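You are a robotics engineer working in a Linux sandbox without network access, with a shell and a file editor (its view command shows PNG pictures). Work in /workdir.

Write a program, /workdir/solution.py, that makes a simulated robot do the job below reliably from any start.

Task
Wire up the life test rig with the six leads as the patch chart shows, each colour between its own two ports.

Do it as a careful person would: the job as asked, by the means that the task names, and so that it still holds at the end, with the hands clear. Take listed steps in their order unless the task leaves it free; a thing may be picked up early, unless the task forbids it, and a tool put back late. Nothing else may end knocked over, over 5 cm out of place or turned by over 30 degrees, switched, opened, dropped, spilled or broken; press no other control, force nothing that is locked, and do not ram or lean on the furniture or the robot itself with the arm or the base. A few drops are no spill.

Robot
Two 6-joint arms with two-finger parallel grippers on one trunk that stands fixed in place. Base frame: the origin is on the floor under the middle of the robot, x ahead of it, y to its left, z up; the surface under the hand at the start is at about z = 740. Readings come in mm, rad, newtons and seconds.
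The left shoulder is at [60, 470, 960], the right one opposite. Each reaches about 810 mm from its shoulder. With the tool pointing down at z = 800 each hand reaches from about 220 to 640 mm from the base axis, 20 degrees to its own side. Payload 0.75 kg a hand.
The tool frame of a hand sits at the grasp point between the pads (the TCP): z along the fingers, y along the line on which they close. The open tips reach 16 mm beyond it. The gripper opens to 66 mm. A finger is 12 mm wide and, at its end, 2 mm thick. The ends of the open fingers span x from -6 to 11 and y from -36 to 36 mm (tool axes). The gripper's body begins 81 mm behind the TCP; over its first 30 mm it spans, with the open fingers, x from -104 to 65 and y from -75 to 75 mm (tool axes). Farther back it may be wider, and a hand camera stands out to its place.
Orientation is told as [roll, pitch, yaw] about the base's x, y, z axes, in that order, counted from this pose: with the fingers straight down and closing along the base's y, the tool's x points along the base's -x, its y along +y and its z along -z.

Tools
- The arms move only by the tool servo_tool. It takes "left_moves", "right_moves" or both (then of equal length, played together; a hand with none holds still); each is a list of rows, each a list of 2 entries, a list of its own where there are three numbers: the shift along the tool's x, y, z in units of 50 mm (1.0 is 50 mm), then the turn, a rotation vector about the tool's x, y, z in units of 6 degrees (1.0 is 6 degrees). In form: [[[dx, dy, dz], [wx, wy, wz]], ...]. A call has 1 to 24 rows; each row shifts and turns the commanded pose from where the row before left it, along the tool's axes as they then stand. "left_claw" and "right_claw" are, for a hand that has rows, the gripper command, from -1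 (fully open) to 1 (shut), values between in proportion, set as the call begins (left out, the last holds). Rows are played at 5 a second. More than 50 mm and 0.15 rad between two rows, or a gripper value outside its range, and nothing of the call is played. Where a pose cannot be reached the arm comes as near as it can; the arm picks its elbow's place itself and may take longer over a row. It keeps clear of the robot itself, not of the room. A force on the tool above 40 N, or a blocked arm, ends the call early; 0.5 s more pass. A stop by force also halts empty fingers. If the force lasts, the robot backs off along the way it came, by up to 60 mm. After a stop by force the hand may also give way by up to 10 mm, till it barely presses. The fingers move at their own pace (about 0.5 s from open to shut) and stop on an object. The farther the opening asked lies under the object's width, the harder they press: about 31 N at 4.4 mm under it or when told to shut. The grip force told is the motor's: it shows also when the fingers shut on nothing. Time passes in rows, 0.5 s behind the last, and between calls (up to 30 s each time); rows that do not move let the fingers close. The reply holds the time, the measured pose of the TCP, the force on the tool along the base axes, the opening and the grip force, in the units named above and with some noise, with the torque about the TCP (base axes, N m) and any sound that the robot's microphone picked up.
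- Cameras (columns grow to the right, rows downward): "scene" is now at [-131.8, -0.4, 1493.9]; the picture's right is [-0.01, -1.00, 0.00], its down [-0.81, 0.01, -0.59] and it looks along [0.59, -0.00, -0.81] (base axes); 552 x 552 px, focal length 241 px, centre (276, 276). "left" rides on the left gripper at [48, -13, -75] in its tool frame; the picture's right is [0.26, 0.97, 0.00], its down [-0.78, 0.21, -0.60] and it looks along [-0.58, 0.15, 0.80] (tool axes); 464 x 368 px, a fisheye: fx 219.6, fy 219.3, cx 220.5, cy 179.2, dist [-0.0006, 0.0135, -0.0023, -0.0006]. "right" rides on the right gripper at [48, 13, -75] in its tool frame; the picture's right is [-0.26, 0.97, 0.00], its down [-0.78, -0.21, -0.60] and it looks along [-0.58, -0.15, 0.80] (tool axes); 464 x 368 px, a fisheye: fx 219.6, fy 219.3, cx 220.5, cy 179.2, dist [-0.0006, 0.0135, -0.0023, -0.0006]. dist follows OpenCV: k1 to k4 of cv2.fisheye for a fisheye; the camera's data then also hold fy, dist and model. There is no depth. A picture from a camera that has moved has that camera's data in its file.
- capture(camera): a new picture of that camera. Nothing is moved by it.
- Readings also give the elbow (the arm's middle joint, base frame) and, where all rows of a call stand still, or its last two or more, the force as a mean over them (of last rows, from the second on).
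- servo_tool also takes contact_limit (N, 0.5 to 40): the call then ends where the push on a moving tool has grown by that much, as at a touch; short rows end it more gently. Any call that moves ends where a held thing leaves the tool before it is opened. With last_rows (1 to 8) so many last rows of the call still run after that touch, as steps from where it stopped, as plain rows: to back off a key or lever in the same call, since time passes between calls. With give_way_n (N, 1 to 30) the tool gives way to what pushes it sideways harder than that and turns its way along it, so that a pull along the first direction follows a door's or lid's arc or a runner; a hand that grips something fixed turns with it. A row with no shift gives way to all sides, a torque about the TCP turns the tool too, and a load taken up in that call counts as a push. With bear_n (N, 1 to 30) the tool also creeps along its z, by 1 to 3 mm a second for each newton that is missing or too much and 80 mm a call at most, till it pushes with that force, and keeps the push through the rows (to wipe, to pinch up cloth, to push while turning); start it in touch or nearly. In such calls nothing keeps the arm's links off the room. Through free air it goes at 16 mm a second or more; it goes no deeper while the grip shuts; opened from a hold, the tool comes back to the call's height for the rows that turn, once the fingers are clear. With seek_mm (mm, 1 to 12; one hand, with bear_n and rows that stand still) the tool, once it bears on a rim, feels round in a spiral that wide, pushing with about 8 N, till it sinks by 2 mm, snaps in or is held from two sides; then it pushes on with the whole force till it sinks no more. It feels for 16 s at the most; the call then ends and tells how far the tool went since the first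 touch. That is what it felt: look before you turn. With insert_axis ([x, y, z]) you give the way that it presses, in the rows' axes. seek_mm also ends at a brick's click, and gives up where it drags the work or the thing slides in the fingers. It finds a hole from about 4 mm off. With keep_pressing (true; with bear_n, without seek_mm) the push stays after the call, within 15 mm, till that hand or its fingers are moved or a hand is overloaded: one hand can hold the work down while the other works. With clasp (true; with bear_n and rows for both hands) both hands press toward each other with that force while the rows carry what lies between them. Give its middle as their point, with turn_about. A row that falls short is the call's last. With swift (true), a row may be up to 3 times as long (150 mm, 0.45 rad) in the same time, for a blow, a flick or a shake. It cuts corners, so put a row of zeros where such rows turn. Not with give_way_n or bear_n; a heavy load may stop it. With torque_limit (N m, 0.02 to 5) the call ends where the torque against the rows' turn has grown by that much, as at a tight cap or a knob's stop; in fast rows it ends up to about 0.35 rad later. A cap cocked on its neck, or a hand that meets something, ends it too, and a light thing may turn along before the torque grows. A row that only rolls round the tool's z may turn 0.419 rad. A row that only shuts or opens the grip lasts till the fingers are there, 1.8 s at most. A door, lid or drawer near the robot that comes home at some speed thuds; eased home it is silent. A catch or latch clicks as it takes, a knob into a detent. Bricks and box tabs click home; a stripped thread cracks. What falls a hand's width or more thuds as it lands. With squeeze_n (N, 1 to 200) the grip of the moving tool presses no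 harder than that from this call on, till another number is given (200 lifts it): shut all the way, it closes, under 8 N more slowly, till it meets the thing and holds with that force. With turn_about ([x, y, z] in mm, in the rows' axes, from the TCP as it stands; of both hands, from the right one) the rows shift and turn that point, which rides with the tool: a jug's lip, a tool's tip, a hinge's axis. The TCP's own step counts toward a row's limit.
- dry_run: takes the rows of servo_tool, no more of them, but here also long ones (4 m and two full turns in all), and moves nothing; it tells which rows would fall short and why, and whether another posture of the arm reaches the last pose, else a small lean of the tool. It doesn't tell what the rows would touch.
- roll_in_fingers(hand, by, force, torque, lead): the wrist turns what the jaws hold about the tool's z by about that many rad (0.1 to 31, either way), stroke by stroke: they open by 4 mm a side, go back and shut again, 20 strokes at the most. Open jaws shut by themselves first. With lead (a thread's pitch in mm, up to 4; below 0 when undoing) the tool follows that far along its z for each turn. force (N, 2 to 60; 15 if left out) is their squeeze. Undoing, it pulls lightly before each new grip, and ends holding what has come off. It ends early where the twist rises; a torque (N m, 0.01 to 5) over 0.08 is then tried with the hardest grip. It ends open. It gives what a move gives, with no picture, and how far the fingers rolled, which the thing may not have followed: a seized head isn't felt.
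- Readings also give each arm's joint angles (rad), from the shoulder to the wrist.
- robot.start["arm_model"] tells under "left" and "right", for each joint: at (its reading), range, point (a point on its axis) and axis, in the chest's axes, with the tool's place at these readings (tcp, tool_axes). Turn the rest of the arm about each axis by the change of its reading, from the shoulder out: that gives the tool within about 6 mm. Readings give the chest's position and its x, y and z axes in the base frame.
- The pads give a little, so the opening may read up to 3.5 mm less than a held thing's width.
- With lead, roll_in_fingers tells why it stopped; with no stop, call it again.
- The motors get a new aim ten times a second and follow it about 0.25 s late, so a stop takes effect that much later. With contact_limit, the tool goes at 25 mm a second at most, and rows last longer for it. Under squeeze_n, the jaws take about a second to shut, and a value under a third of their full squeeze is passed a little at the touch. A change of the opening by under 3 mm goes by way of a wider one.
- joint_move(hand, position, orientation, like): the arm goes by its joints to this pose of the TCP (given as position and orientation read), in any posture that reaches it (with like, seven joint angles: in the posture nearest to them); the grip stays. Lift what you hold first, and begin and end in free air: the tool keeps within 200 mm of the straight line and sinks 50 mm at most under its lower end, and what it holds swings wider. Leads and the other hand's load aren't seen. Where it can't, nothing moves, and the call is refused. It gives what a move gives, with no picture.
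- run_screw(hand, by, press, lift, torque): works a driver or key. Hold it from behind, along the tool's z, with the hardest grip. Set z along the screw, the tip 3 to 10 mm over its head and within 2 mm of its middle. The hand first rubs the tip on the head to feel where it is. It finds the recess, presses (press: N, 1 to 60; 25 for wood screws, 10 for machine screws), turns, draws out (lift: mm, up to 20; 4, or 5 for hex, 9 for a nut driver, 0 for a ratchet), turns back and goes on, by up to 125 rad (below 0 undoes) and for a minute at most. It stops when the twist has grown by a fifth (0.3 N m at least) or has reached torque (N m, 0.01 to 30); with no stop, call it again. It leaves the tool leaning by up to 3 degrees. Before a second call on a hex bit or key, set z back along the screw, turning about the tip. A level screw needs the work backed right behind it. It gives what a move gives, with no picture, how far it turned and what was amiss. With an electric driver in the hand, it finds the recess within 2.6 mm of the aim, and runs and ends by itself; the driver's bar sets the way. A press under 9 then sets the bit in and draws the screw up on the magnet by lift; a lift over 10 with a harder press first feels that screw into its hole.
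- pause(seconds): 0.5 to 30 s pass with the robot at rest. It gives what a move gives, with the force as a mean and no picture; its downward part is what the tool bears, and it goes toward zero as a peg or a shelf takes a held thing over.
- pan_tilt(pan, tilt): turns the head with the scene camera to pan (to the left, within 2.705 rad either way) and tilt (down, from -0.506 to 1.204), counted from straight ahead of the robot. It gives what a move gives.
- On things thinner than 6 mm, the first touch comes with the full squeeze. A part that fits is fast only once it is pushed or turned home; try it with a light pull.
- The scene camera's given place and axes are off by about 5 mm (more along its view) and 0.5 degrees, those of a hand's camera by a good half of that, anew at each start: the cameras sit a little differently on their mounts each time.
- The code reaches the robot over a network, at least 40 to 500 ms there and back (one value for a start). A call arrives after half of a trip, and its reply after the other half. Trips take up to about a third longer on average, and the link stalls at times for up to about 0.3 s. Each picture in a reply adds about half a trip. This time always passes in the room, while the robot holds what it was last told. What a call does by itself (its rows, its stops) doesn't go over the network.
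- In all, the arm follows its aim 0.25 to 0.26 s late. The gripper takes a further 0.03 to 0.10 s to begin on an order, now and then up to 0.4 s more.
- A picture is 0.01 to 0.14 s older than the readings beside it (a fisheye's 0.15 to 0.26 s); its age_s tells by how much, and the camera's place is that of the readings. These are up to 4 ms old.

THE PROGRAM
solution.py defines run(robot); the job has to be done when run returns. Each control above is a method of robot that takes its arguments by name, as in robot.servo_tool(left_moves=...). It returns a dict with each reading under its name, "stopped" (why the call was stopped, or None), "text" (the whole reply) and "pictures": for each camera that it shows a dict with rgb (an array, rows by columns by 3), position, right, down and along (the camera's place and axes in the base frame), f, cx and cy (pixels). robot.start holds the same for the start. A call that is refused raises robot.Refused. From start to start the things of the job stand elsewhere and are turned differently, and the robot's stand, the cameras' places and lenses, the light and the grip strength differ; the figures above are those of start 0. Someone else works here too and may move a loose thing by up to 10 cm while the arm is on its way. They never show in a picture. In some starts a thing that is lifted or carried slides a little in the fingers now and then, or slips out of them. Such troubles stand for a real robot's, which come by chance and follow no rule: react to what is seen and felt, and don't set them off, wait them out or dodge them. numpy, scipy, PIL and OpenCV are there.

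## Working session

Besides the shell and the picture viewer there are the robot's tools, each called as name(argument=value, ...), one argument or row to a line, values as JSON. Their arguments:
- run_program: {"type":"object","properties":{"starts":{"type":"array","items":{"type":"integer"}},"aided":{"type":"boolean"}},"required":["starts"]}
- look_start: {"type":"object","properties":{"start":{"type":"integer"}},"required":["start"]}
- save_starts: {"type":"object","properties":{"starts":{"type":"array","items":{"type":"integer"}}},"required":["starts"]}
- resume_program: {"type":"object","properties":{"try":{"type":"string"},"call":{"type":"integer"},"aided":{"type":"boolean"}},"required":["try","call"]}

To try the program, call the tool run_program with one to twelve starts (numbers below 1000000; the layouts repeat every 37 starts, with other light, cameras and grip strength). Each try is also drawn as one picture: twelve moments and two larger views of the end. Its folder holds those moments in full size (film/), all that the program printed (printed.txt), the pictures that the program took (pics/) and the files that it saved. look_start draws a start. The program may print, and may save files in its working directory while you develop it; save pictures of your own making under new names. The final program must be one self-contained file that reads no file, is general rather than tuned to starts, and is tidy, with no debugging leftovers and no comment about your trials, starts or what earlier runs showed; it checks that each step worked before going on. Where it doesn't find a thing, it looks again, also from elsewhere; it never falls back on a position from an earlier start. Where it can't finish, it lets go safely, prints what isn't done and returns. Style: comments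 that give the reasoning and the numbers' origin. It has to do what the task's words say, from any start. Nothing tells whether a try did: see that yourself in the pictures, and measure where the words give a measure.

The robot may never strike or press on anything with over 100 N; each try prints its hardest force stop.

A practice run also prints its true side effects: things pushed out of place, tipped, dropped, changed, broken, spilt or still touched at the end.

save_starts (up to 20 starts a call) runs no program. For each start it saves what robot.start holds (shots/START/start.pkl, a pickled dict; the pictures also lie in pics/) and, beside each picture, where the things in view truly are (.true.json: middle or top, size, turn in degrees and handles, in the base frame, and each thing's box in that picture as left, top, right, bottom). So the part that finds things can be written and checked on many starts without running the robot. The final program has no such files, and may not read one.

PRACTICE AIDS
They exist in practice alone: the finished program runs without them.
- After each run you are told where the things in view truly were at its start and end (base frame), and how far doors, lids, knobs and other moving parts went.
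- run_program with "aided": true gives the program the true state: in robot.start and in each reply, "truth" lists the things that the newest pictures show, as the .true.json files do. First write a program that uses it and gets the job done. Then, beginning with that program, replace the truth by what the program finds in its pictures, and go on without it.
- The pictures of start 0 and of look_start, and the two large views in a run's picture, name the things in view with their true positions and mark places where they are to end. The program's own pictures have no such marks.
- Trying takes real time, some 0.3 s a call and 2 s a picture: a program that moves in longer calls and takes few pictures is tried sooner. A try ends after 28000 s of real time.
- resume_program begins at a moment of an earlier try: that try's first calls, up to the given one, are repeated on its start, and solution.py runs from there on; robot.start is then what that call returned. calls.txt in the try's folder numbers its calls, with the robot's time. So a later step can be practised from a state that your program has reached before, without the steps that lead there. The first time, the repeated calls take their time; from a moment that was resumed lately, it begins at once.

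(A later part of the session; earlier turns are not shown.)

View /workdir/v/a.png

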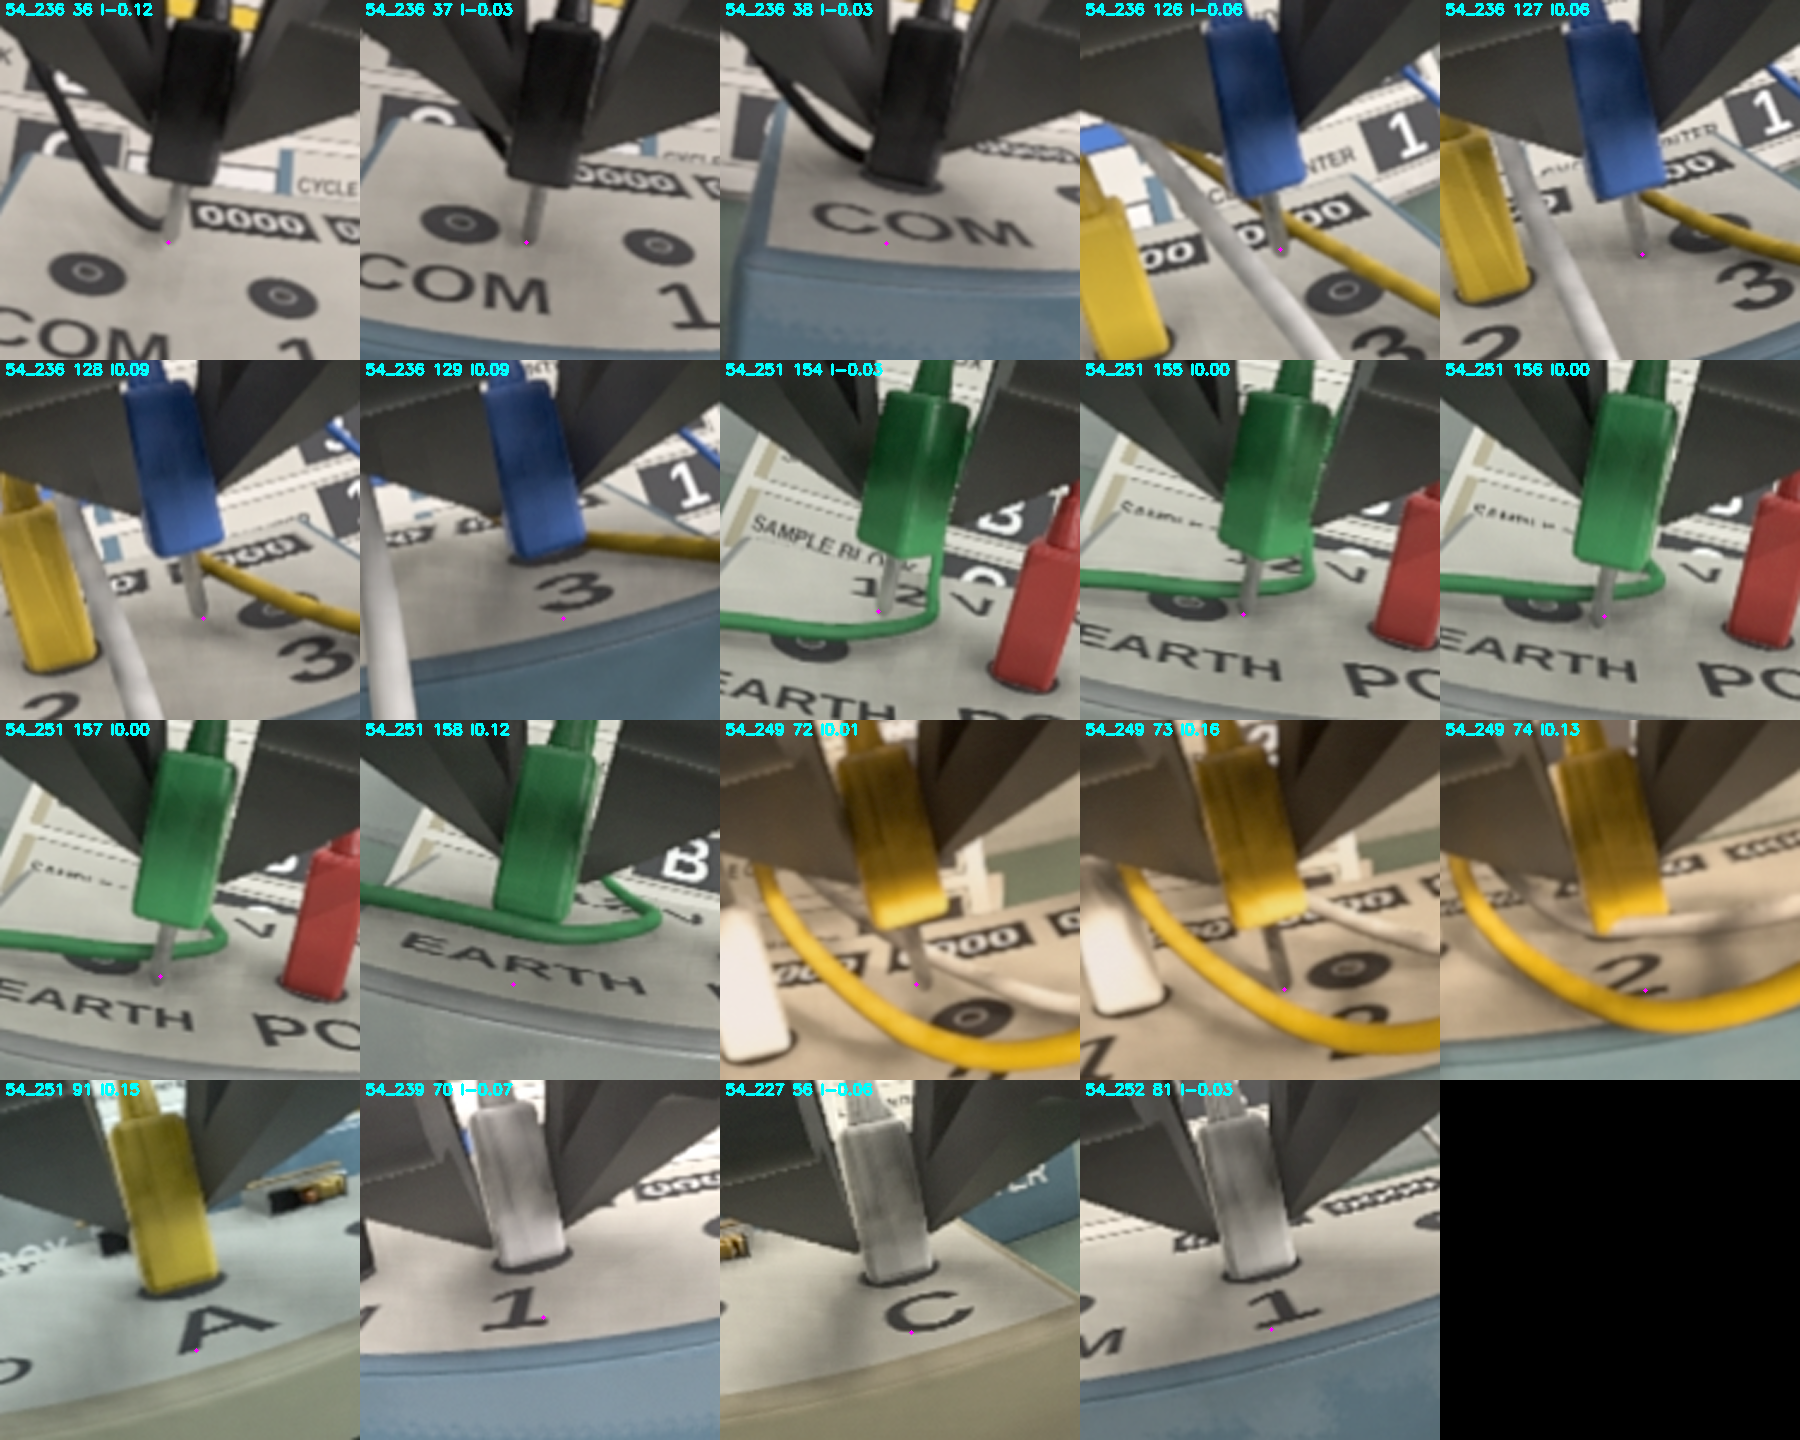

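```bash
cd /workdir && ls && wc -l src/*.py && cat src/k_job.py
```

```text
__pycache__
ba.pkl
ba.py
ba2.py
big.py
boxes.pkl
build.py
cl.sh
crop.py
dep.pkl
det.pkl
dev.py
dups.py
e1.py
ed.py
errm.py
exp_pick.py
fake.py
final_try.py
first.pkl
fits.pkl
full0.pkl
full1.pkl
head0.pkl
head1.pkl
kin.py
layouts.pkl
lean0.pkl
lean1.pkl
lg.py
lib0.py
mk0.py
mk1.py
mk3.py
mkdet.py
mkfirst.py
mkins.py
o1.txt
o2.txt
old
pics
pk.py
pk2.py
rep.py
runs
sh.py
sheet.py
shots
sol_044.py
sol_054.py
solution.py
src
src_028
src_031
src_032
src_034
src_035
src_043
src_044
src_054
st_box.py
st_drift.py
st_grip.py
st_home.py
st_land.py
st_lap.py
st_lat.py
st_lay.py
st_peck.py
st_pk.py
st_proud.py
st_proud2.py
st_proud3.py
st_proud4.py
st_rise.py
st_slack.py
st_snap.py
st_snap2.py
st_stand.py
st_stop.py
st_teth.py
start0
stiff.py
stiff2.py
t_30.py
t_askew.py
t_aud.py
t_blk.py
t_box.py
t_chart0.py
t_chart1.py
t_chart2.py
t_col.py
t_cov.py
t_det.py
t_feas.py
t_feas2.py
t_feel.py
t_feel2.py
t_fin.py
t_fit.py
t_front.py
t_full.py
t_full2.py
t_hand.py
t_head.py
t_held.py
t_held2.py
t_held3.py
t_ho.py
t_home.py
t_home2.py
t_init.py
t_lay.py
t_lead.py
t_lean.py
t_lean2.py
t_lean3.py
t_maps.py
t_pass.py
t_pin.py
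t_pin2.py
t_plug.py
t_prep.py
t_raw.py
t_reach.py
t_reach2.py
t_relay.py
t_ring.py
t_seat.py
t_seat2.py
t_skew.py
t_smoke.py
t_smoke2.py
t_spot.py
t_spot2.py
t_stg.py
t_x.py
tpl0.pkl
tpl1.pkl
tpl2.pkl
tpl3.pkl
tpl4.pkl
tr.py
trk.py
v
variant.txt
x_res.py
x_shake.py
zg.py
zo.py
zoom.py
zz.py
   148 src/a_geom.py
   222 src/b_arm.py
   191 src/c_box.py
    40 src/d_survey.py
   138 src/e_plug.py
    97 src/f_chart.py
   152 src/g_hand.py
    68 src/h_held.py
   201 src/i_cell.py
   360 src/j_insert.py
   542 src/k_job.py
    94 src/l_run.py
  2253 total
# ---------------------------------------------------------------------------
# The job. A lead is lifted whole by one plug, so that it comes free of the
# others, and let down where its second plug will be easy to take. Its rear
# port is served first and each box by the arm on its side: then no hand has to
# reach under or over a cable that is already in.
# ---------------------------------------------------------------------------
CABLE = 400.0
LEAD_LENGTH = 480.0  # from the middle of one plug to the tip of the other
STRAIGHT = 150.0  # so much cable is laid straight behind a plug, which it would turn otherwise
TETHER = 270.0  # how far from a seated plug its twin is carried or laid, so that the cable stays slack
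WIDTH = 490.0  # so far to either side of the rig's middle the leads lie; other people's things lie beyond
# Heights of a shaking hand, row by row: down, a rest, and up as fast as swift rows go (150 mm each).
JERK = (40, -80, -190, -300, -300, -300, -160, -20, 120, 170)
TILTS = np.radians([10, -10, 25, -25, 37, -37])  # for grasps that only carry a plug


class Job:
    def __init__(self, cell):
        self.cell, self.bench, self.arms = cell, cell.bench, cell.arms
        self.ground = None  # the bench as the head camera last saw it
        self.shunned = []  # places at which a plug could not be taken, each with the grasp that failed
        self.tried = []  # places at which the present lead has been laid
        self.ends = []  # where the ends of the present lead came to lie when it was last laid out
        self.vain = []  # places at which a hand has looked and found nothing
        self.middle = np.mean([box.pose[1] for box in self.bench.boxes])

    def sockets(self, colour, filled):
        return [s for s in self.bench.sockets if s.colour == colour and s.filled == filled]

    def room(self, places):
        return np.min([box.distance(places) for box in self.bench.boxes], axis=0)

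    def shunning(self, places, more=()):
        return sum(norm(places - place, axis=-1) < 25 for place in [*(place for place, _ in self.shunned), *more])

    def failures(self, plug, grasp):
        return sum(norm(place - plug.place) < 25 and failed.way == grasp.way for place, failed in self.shunned)

    def whole(self, view):
        """All of the bench that the arms reach, in a picture of the head camera."""
        return Ground(view, (450, 30), (260, 600), self.bench.solids)

    def floor(self):
        """A grid of the places on the bench where leads may be put."""
        near, far = self.cell.front + 40, self.bench.chart[0] - 40
        return level_grid(((near + far) / 2, self.middle), ((far - near) / 2, WIDTH - 70), TABLE + THICK / 2, 20.0)

    def on_floor(self, values, places):
        """Values given on that grid, at any places; beyond it they rise by 10 for each mm."""
        cells = (self.floor()[0, 0, :2] - places[..., :2]) / 20
        within = np.clip(cells, 0, np.subtract(values.shape, 1))
        return ndimage.map_coordinates(values, np.moveaxis(within, -1, 0), order=1) + 200 * norm(cells - within, axis=-1)

    # ---- which port, by which arm ----

    def course(self, colour):
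        """The lead's empty sockets in the order in which they are served, each with its arm: the one on
        the side of the lead's rear box (of the narrower, if it has two), wherever that reaches."""
        front, *rear = sorted(self.bench.boxes, key=lambda box: box.pose[0])
        home = min((s.box for s in self.bench.sockets if s.colour == colour), key=lambda box: (box is front, box.size[1]))
        arms = self.arms if home.pose[1] == max(box.pose[1] for box in rear) else self.arms[::-1]
        course = []
        for socket in sorted(self.sockets(colour, False), key=lambda s: (s.box is front, norm(s.place - arms[0].shoulder))):
            able = [arm for arm in arms if upright_posture(self.bench, arm, socket) is not None]
            if not able:
                raise Trouble("no arm reaches the port")
            course.append((socket, able[0]))
        return course

    def order(self):
        """The leads from the middle of the rear row outward, so that each hand works away from its finished cables."""
        rear = sorted(self.bench.boxes, key=lambda box: box.pose[0])[1:]
        middle = np.mean([box.pose[1] for box in rear])
        ends = {}
        for socket in self.bench.sockets:
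            ends.setdefault(socket.colour, []).extend([socket.place[1] - middle] * (socket.box in rear))
        return sorted(ends, key=lambda colour: (len(ends[colour]) < 2, sum(ends[colour]) > 0, abs(sum(ends[colour]))))

    # ---- finding a plug ----

    def credit(self, plug):
        """How surely a match is a plug. A lone plug scores over 0.8 from close by and one in a heap over 0.6,
        but other people's parts score up to 0.7."""
        return plug.score - 0.2 * (abs(plug.place[1] - self.middle) > WIDTH) - (self.room(plug.place) < 0 or plug.place[0] < self.cell.front - 5)

    def in_vain(self, place):
        return sum(norm(place - other) < 40 for other in self.vain)

    def inspect(self, colour, place, arms):
        """The plugs of a colour round a place, as a hand sees them from close by, and that ground.
        After a look in vain the next is from another side, since glare or a cable may have hidden the plug."""
        count = self.in_vain(place)
        for pitch, arm in itertools.product((*np.roll((10, -5, -20), count // 2), -35), arms):
            q = self.cell.vantage(arm, place, 215, (pitch,), np.roll((0, 40, -40), count))
            if q is not None:
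                self.cell.travel(arm, q, opening=66)
                tag("inspect")
                ground = Ground(arm.look(), place, (85, 85), self.bench.solids + [Fingers(arm)])
                plugs = ground.plugs(colour)
                note("inspect", arm.side, place, [(p.place[:2], p.angle, p.score) for p in plugs])
                plugs = [plug for plug in plugs if self.credit(plug) > 0.6]
                self.vain += [place] * (not plugs)
                return plugs, ground
        return [], None

    def search(self, colour, hint):
        """Give the plugs of a colour, one close look after another."""
        if hint and not self.cell.jolted:
            yield self.inspect(colour, *hint)
        self.ground = self.whole(self.cell.overview())
        plugs = sorted(self.ground.plugs(colour), key=lambda plug: 0.05 * self.shunning(plug.place) - self.credit(plug))
        note("scene", colour, [(p.place[:2], p.angle, p.score) for p in plugs[:5]])
        # The stand, a box or another lead may hide both plugs from the head; then the hand follows the cable.
        traces = sorted((place for place in self.ground.traces(colour) if abs(place[1] - self.middle) < WIDTH), key=self.in_vain)
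        tried = []
        for most, places in ((4, [plug.place for plug in plugs if self.credit(plug) > 0]), (6, traces)):
            for place in places:
                near = all(norm(place - s.place) < CABLE for s in self.sockets(colour, True))
                if near and len(tried) < most and all(norm(place - other) > 50 for other in tried):
                    tried.append(place)
                    yield self.inspect(colour, place, sorted(self.arms, key=lambda arm: norm(arm.shoulder - place)))

    # ---- planning ----

    def givers(self, plug):
        """The grasps in which a plug can be lifted at all, with a cost for leaning and for having little to spare."""
        pose = [plug.place], [plug.angle]
        for skews in ((0,), (0.35, -0.35), (0.7, -0.7)):
            grasps = [Grasp(*way) for way in itertools.product(self.arms, (0, np.pi), TILTS, skews)]
            grasps = [grasp for grasp in grasps if grasp.possible(self.bench, *pose, SPARE / 3, 0)[0]]
            if grasps:
                break
        return {grasp: 40 * abs(grasp.tilt) + 250 * (not grasp.possible(self.bench, *pose)[0]) + 400 * self.failures(plug, grasp)
                for grasp in grasps}

    def poses(self):
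        """All ways for a plug to lie on the bench: a grid of places and angles."""
        grid, angles = self.floor(), np.arange(-np.pi, np.pi, np.pi / 12)
        return np.repeat(grid[:, :, None], len(angles), 2), np.broadcast_to(angles, (*grid.shape[:2], len(angles)))

    def chances(self, grasps, places, turns, wanted, caution=1.5):
        """How likely one of these grasps will take a plug that is meant to lie so, for the `wanted` ones. When
        a plug is let go, the cable shifts it by some 6 mm and turns it by a third of a radian."""
        fits, wanted = np.zeros(turns.shape, bool), ndimage.maximum_filter(wanted, (3, 3, 7), mode=("nearest", "nearest", "wrap"))
        for grasp in grasps:
            untried = wanted & ~fits
            fits[untried] = grasp.possible(self.bench, places[untried], turns[untried], SPARE / 2, 4)
        return ndimage.gaussian_filter(fits * 1.0, np.multiply((0.45, 0.45, 1.2), caution), mode=("nearest", "nearest", "wrap"))

    def staging(self, plug, givers, taker):
        """Where to lay a plug so that the taker can bring it to a port, or at least can lift it if it could not
        so far. Gives the cost, the grasp for carrying it there and the plug as it is to lie (infinite, None, None if there is no way)."""
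        best = np.inf, None, None
        if not givers:
            return best
        places, turns = self.poses()
        tips = places + (BODY / 2 + PIN) * heading(turns)
        room = np.minimum(self.room(places), self.room(tips))
        free = (room > 18) & (tips[..., 0] > self.cell.front + 25)
        free &= np.any([norm(places - arm.shoulder, axis=-1) < 750 for arm in {grasp.arm for grasp in givers}], axis=0)
        cost = (2 * np.maximum(55 - room, 0) + 0.1 * norm(places - plug.place, axis=-1)
                + 900 * self.ground.clutter(places, 20, plug.colour) + 300 * self.shunning(places, self.tried))
        # A cable that is plugged in turns its other plug about half way back to pointing away from the port.
        anchors, aims = self.sockets(plug.colour, True), turns
        for anchor in anchors:
            apart, astray = norm(places - anchor.place, axis=-1), wrap(turns - bearing(places - anchor.place))
            free &= apart < CABLE - 60
            cost += 400 * astray ** 2 + 4 * np.maximum(apart - TETHER - 20, 0)
            aims = turns + np.clip(astray, -0.6, 0.6)
        chances = self.chances([Grasp(taker)], places, turns, free)
        if all(grasp.arm is not taker for grasp in givers):
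            lifts = [Grasp(taker, turn, tilt) for tilt in TILTS for turn in (0, np.pi)]
            chances = np.maximum(chances, 0.65 * self.chances(lifts, places, turns, free, 1))
        free &= chances > 0.05
        places, turns, cost = places[free], aims[free], (cost + 700 * (1 - chances))[free]
        trails = {arm: self.trails(plug.colour, arm, plug.place, places, turns)[0] for arm in {grasp.arm for grasp in givers} if not anchors}
        for grasp, awkward in givers.items():
            q, reached = grasp.arm.joints_for(*grasp.closed().pose(places, turns))
            if anchors:
                # Spinning the wrist twists the cable.
                total = cost + 6 * (q[:, 5] - (grasp.arm.q if self.cell.held else grasp.joints(plug, 0))[5]) ** 2
            else:
                total = cost + trails[grasp.arm]
            total = np.where(reached, total + awkward, np.inf)
            worth = np.argsort(total)[:min(600, np.sum(total < best[0]))]
            fits = worth[grasp.closed().possible(self.bench, places[worth], turns[worth], room=8)]
            if len(fits):
                best = total[fits[0]], grasp, Plug(plug.colour, places[fits[0]], turns[fits[0]], 1.0)
        note("staging", best[0])
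        return best

    def landing_costs(self, colour, arm, start):
        """For each place of the floor, how bad it is for letting down the second plug of a lead that hangs over `start`."""
        places = self.floor()
        reach = norm((places - arm.shoulder)[..., :2], axis=-1)
        # It swings and lands up to 4 cm off, and on its way it must not catch on a box.
        passing = np.min([self.room(start + (places - start) * t) for t in np.linspace(0.2, 1, 9)], axis=0)
        return (0.15 * np.maximum(75 - self.room(places), 0) ** 2 + 4 * np.maximum(self.cell.front + 75 - places[..., 0], 0)
                + 900 * self.ground.clutter(places, 25, colour) + 2 * np.maximum(-passing, 0) + 5 * np.maximum(reach - 610, 0))

    def landing_for_port(self, colour, arm, start, socket, taker):
        """Where the second plug is best left while the first goes into a socket, for the taker to fetch it."""
        places, turns = self.poses()
        out = (places[:, :, 0] - socket.place) * [1, 1, 0]
        outward = np.abs(wrap(turns - bearing(out)[..., None])) <= np.pi / 24
        cost = 700 * (1 - (self.chances([Grasp(taker)], places, turns, outward) * outward).max(-1))
        # From the hand over the port, the cable reaches 280 mm along the bench.
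        cost += 9 * np.maximum(norm(out, axis=-1) - 280, 0) + 1.5 * np.maximum(250 - norm(out, axis=-1), 0)
        # The cable is to run neither under the hand nor over another box.
        back = bearing(-arm.pose(upright_posture(self.bench, arm, socket))[1][:, 2])
< truncated lines 378-451 >
...g else lies between them."""
        arm, doubted = grasp.arm, self.shunning(plug.place) > 1
        # The fingers come down to about 1.7 mm sideways, and a narrow gap may take several tries.
        dithers = [0, 1.5, -1.5, 0.5]
        for _ in range(6):
            # The camera looks along one finger, which hides a side of the plug unless the jaws open wider.
            roomy = self.bench.clearance(arm, *grasp.pose(plug.place, plug.angle, HOVER - 15), grasp.jaws + 16) > 5
            self.cell.travel(arm, grasp.joints(plug, HOVER), opening=grasp.jaws + 16 * int(roomy))
            tag("hover")
            ground = Ground(arm.look(), plug.place, (22, 22), self.bench.solids + [Fingers(arm)])
            seen = [match for match in ground.plugs(plug.colour, plug) if match.score > 0.52]
            note("hover", [(((p.place - plug.place) @ rot_z(plug.angle))[:2], wrap(p.angle - plug.angle), p.score) for p in seen])
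            # Glare can hide a plug from so close; if it was found here twice, the fingers will tell.
            if not seen and not doubted:
                raise Trouble("the plug is gone")
            before, plug = plug, min(seen or [plug], key=lambda other: norm(other.place - plug.place))
            if not grasp.possible(self.bench, [plug.place], [plug.angle], 0, -3)[0]:
                raise Trouble("the plug lies otherwise than it seemed")
            if norm(plug.place - before.place) > 12 or abs(wrap(plug.angle - before.angle)) > 0.25:
                earlier = np.inf
                continue
            gaps, crowded = self.neighbours(ground, plug)
            left, right = np.clip(np.where(np.isinf(gaps), earlier, gaps) / 2 - 0.7, 0.3, (JAWS - THICK) / 2)
            note("gaps", gaps, earlier, crowded)
            aim = plug.shifted(0, (left - right) / 2 + dithers.pop(0))
            height = self.touch_down(grasp, aim, grasp.jaws if grasp.skew else THICK + left + right)
            # The bench's height is known to 3 mm; a cable is 4 mm thick, and another plug 13.
            if height < 8.5:
                return plug, height, crowded
            arm.move(grasp.joints(aim, HOVER), step=15)
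            if not dithers:
                break
        raise Trouble("the fingers do not get down beside the plug")

    def pick(self, grasp, plug, ground):
        """Take a plug that was seen on this ground. Gives the grip, or None if it will do for carrying only."""
        arm = grasp.arm
        self.shunned.append((plug.place, grasp))
        plug, height, crowded = self.reach_down(grasp, plug, self.neighbours(ground, plug)[0])
        arm.play([arm.aim], opening=0)
        # The pads give by 1 mm on a plug. On its edge it is 4 mm wider, and so it is with a cable beside
        # it; that is left lying if the fingers close higher up.
        wide = arm.reading("opening") >= 14
        if wide and crowded:
            arm.play([arm.aim], opening=grasp.jaws)
            arm.move(grasp.joints(plug, 14), step=15)
            arm.move(grasp.joints(plug, height + 5), step=5)
            arm.play([arm.aim], opening=0)
        width, grip = arm.reading("opening"), grasp.grip(plug, *arm.pose(), wide)
        if not 10 < width < 18.5:
            arm.play([arm.aim], opening=grasp.jaws)
            arm.move(grasp.joints(plug, HOVER), step=15)
            raise Trouble(f"the fingers closed to {width} mm, not on a plug")
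        self.shunned.pop()
        self.cell.held = grasp.closed()
        self.cell.travel(arm, grasp.joints(plug, HOVER))
        if not grasp.for_plugging or height > 5 or wide and crowded:
            return None
        tag("grip", grip)
        first = grip.tip.copy()  # DEV
        grip.take(arm.look(), *arm.pose())
        grip.on_edge = arm.reading("opening") >= 14
        grip.measure((5, 3.5), 0.45, 14)
        note("grip", first, grip.tip, grip.lean - LEAN, width)
        return grip

    def hang(self, place, goal):
        """Hold the lead up so that its second plug hangs 6 cm over a place. The cable keeps some of every bend
        and twist, so the tail points down as far as it can without a turn on the way to the joint angles `goal`.
        Gives the bench as the head camera then sees it."""
        grasp = self.cell.held
        arm, out = grasp.arm, unit((place - grasp.arm.shoulder) * [1, 1, 0])
        *angles, astray = np.array(list(itertools.product(bearing(out) + np.arange(-1.5, 1.6, 0.3), np.pi - np.arange(0.5, 1.6, 0.2),
                                                          np.arange(-3, 3.1, 0.25), (-120, -80, -40, 0, 40, 80)))).T
        axes = Rotation.from_euler("ZYZ", np.transpose(angles)).as_matrix()
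        tail = -axes @ grasp.axes[0]
        level, rise = tail * [1, 1, 0], 1 + tail[:, 2:]
        # The stiff cable bows out from the tail, the wider and the longer the more that points up.
        tcp = place * [1, 1, 0] + astray[:, None] * out - 35 * rise * unit(level) - 15 * level + (TABLE + LEAD_LENGTH + 55 - 45 * rise) * UP
        q, reached = arm.joints_for(tcp, axes, SPARE / 2)
        reached &= (norm((tcp - HAND * axes[..., 2] - arm.shoulder)[:, :2], axis=1) > 130) & (q[:, 4] > 0.5)
        twist = np.arccos(np.clip(axes[..., 1] @ arm.pose(goal)[1][:, 1], -1, 1))
        cost = np.arccos(np.clip(-tail[:, 2], -1, 1)) ** 2 + 3 * twist ** 2 + 0.15 * np.sum((q - goal) ** 2, 1) + (astray / 25) ** 2
        if not reached.any():
            raise Trouble("the lead cannot be lifted here")
        best = np.where(reached, cost, np.inf).argmin()
        note("hang", q[best], "tail", tail[best], "twist", twist[best], astray[best])
        self.cell.travel(arm, q[best])
        tag("hang")
        return self.whole(self.cell.head_picture())

    def burdened(self, colour, before, after):
        """Whether another lead has come along with the hanging one, from one picture to the next."""
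        below = np.linspace(TABLE * UP, (TABLE + 250) * UP, 8) + self.cell.held.arm.pose()[0] * [1, 1, 0]
        near = norm(after.grid[:, :, None] - after.view.on_level(after.view.pixels(below), TABLE), axis=-1).min(-1) < 130
        # The hand itself is black.
        others = {s.colour for s in self.bench.sockets if not s.filled} - {colour, "black"}
        new = [after.evidence[other] - 1.5 * cv2.dilate(before.evidence[other], np.ones((7, 7))) for other in others]
        area = max([np.sum(near & (image > 0.3)) for image in new], default=0) * after.step ** 2
        note("RIDER" if area > 400 else "rider", area)
        # A lead covers 2500 mm^2 or more of the picture; moving shadows and glints make up to 250.
        return area > 400

    def shake(self, goal):
        """Leads that lay woven wind round each other when one is lifted. Over an open place, let them sink on
        to the bench and jerk the held one up: each jerk strips the other some way down. Gives the last picture."""
        arm, floor = self.cell.held.arm, self.floor()
        room = np.min([self.room(floor), floor[..., 0] - self.cell.front, WIDTH + 50 - np.abs(floor[..., 1] - self.middle)], axis=0)
        cost = 0.3 * np.abs(norm((floor - arm.shoulder)[..., :2], axis=-1) - 380) - np.minimum(room, 170)
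        self.hang(floor.reshape(-1, 3)[cost.argmin()], goal)
        tcp = arm.pose()[0]
        way = [arm.passing(arm.q, tcp + height * UP) for height in JERK]
        way = [arm.aim + q - arm.q for q in way if q is not None]
        if way and self.cell.room(arm, way, 16) > 20:
            arm.play(way * 6 + way[-1:] * 3, swift=True)
        tag("shaken")
        return self.whole(self.cell.head_picture())

    def lifting_place(self, start):
        """Over which place to lift a lead that is held at `start`. Its second plug is dragged there and could
        hook on a box, so a lead that was laid out past one is lifted from beyond it, as far as the arm reaches."""
        trail = np.linspace(max(self.ends + [start], key=lambda end: norm(end - start)), start, 20)
        blocked, near = self.room(trail) < 25, norm((trail - self.cell.held.arm.shoulder)[:, :2], axis=1) < 580
        return trail[max(blocked.argmax() - 1, near.argmax())] if blocked.any() and near.any() else start

    def paying_out(self, colour, start, landing, end, goal):
        """Lift the whole lead where it lies and carry it over a landing place. Gives the way on to above
        `end`, along which the second plug touches down and the cable is laid out."""
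        way, last = unit((end - landing) * [1, 1, 0]), norm((end - landing)[:2])
        start, self.ends = self.lifting_place(start), []
        before = self.hang(start, goal)
        for left in reversed(range(6)):
            after = self.hang(landing - 25 * way, goal)
            if not left or not self.burdened(colour, before, after):
                break
            before = self.shake(goal)
        tcp, self.ends = self.cell.held.arm.pose()[0], [landing, end]
        bow, taut = (tcp - landing + 25 * way) * [1, 1, 0], tcp[2] - TABLE - 70
        lengths = np.linspace(25, last, 4)[:, None]
        heights = np.minimum(np.sqrt(np.maximum(taut ** 2 - lengths ** 2, 0)) - 25, LEAD_LENGTH + 80 - lengths)
        return list(landing + lengths * way + bow * (1 - lengths / last) + UP * np.maximum(heights, CRUISE - TABLE))

    @staticmethod
    def arch(anchor, places):
        """These places, raised on to an arch over the lead's seated plug. Carried along it, the
        cable is lifted clear and cannot catch on the boxes or the other plugs."""
        heights = np.sqrt(np.maximum(TETHER ** 2 - norm((places - anchor.place)[:, :2], axis=1) ** 2, 0))
        return list(places * [1, 1, 0] + UP * np.maximum(anchor.place[2] + BODY + heights, CRUISE)[:, None])

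    def overhead(self, anchor, end, beyond=0.0):
        """The way along that arch, if a box lies between. By going `beyond` the end, the slack falls away from the arm."""
        arm = self.cell.held.arm
        aside = np.cross(UP, unit((end - anchor.place) * [1, 1, 0]))
        places = np.linspace(arm.pose()[0], end + beyond * aside * np.sign(aside @ (end - arm.shoulder)), 6)[1:]
        return self.arch(anchor, places) if self.room(places).min() < 20 else []

    def lay(self, laid):
        grasp = self.cell.held
        arm, anchors, start = grasp.arm, self.sockets(laid.colour, True), grasp.arm.pose()[0]
        again = any(norm((place - start)[:2]) < 100 for place in self.tried)
        self.tried.append(laid.place)
        if anchors and again:
            # The plug has not stayed as it was laid; its cable may have caught round a corner.
            ends = np.array([start, laid.place, laid.place]) - anchors[0].place
            via = self.arch(anchors[0], anchors[0].place + ends * [[0.7], [0.3], [0.7]])
        elif anchors:
            via = self.overhead(anchors[0], laid.place)[:-1]
        else:
            landing = self.trails(laid.colour, arm, start, laid.place[None], np.array([laid.angle]))[1][0]
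            note("land at", landing)
            via = self.paying_out(laid.colour, start, landing, laid.shifted(-STRAIGHT, 0).place, grasp.joints(laid, HOVER))
        # Coming in along the pin draws the cable straight, so that it does not turn the plug afterwards.
        behind = laid.shifted(-45, 0)
        first = behind if grasp.possible(self.bench, [behind.place], [behind.angle], room=12)[0] else laid
        self.cell.travel(arm, grasp.joints(first, HOVER), via=via)
        self.touch_down(grasp, laid)
        arm.play([arm.aim], opening=JAWS)
        self.cell.held = None
        arm.move(grasp.joints(laid, HOVER), step=15)
        tag("laid")  # DEV
        self.cell.link.capture("scene")  # DEV

    def lay_ready(self, colour, taker):
        """Lay the held plug where the taker can grip it afresh. Gives where to look for it."""
        grasp = self.cell.held
        laid = self.staging(Plug(colour, grasp.arm.pose()[0], 0.0, 1.0), {grasp: 0}, taker)[2]
        if not laid:
            raise Trouble("no room to lay the plug")
        note("lay", laid.place[:2], laid.angle)
        self.lay(laid)
        return laid.place, [taker, grasp.arm]

    def let_go(self, colour):
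        """Free the hand after trouble. Gives where to look for the plug, if it was laid down in good order."""
        for _ in range(2):
            if self.cell.held and self.cell.held.arm.reading("opening") > 8:
                try:
                    return self.lay_ready(colour, self.cell.held.arm)
                except Trouble as trouble:
                    note("TROUBLE laying", trouble)
        if self.cell.held:
            arm, self.cell.held = self.cell.held.arm, None
            arm.play([arm.rest()], opening=JAWS)
        return None

    # ---- the whole ----

    def advance(self, colour, hint):
        """Plug in one plug of a lead, or lay it ready. Gives where to look next, if that is known."""
        for plugs, ground in self.search(colour, hint):
            (socket, taker), *later = self.course(colour)
            plan = self.plan(plugs, ground, taker)
            if plan:
                break
        else:
            raise Trouble("no plug to be had")
        plug, grasp, laid = plan
        note("plan", str(socket), grasp.arm.side, plug.place[:2], plug.angle, grasp.tilt, grasp.skew, laid and (laid.place[:2], laid.angle, taker.side))
        grip = self.pick(grasp, plug, ground)
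        if laid:
            self.lay(laid)
            return laid.place, [taker, grasp.arm]
        if not grip:
            return self.lay_ready(colour, taker)
        insertion = Insertion(self.cell, taker, socket, grip)
        note("insert", insertion.posture)
        if later:
            place, landing = self.landing_for_port(colour, taker, plug.place, socket, later[0][1])
            note("land at", landing, place)
            via, hint = self.paying_out(colour, plug.place, landing, socket.place, insertion.posture), (place, [later[0][1], taker])
        else:
            via, hint = self.overhead(self.sockets(colour, True)[0], socket.place, 55), None
        insertion.approach(via)
        insertion.run()
        return hint

    def wire(self, colour):
        hint, troubles = None, 0
        self.shunned, self.tried, self.ends = [], [], []
        for _ in range(12):
            if not self.sockets(colour, False) or troubles > 4:
                return
            note("==", colour)
            try:
                hint = self.advance(colour, hint)
            except Trouble as trouble:
                note("TROUBLE", trouble)
                troubles += 1
                hint = self.let_go(colour)

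    def work(self):
        """Wire all leads. One that gives trouble waits till the others are out of its way."""
        for _ in range(3):
            for colour in self.order():
                self.wire(colour)
            with contextlib.suppress(Trouble):
                self.cell.overview()
                if all(socket.filled for socket in self.bench.sockets):
                    return
```

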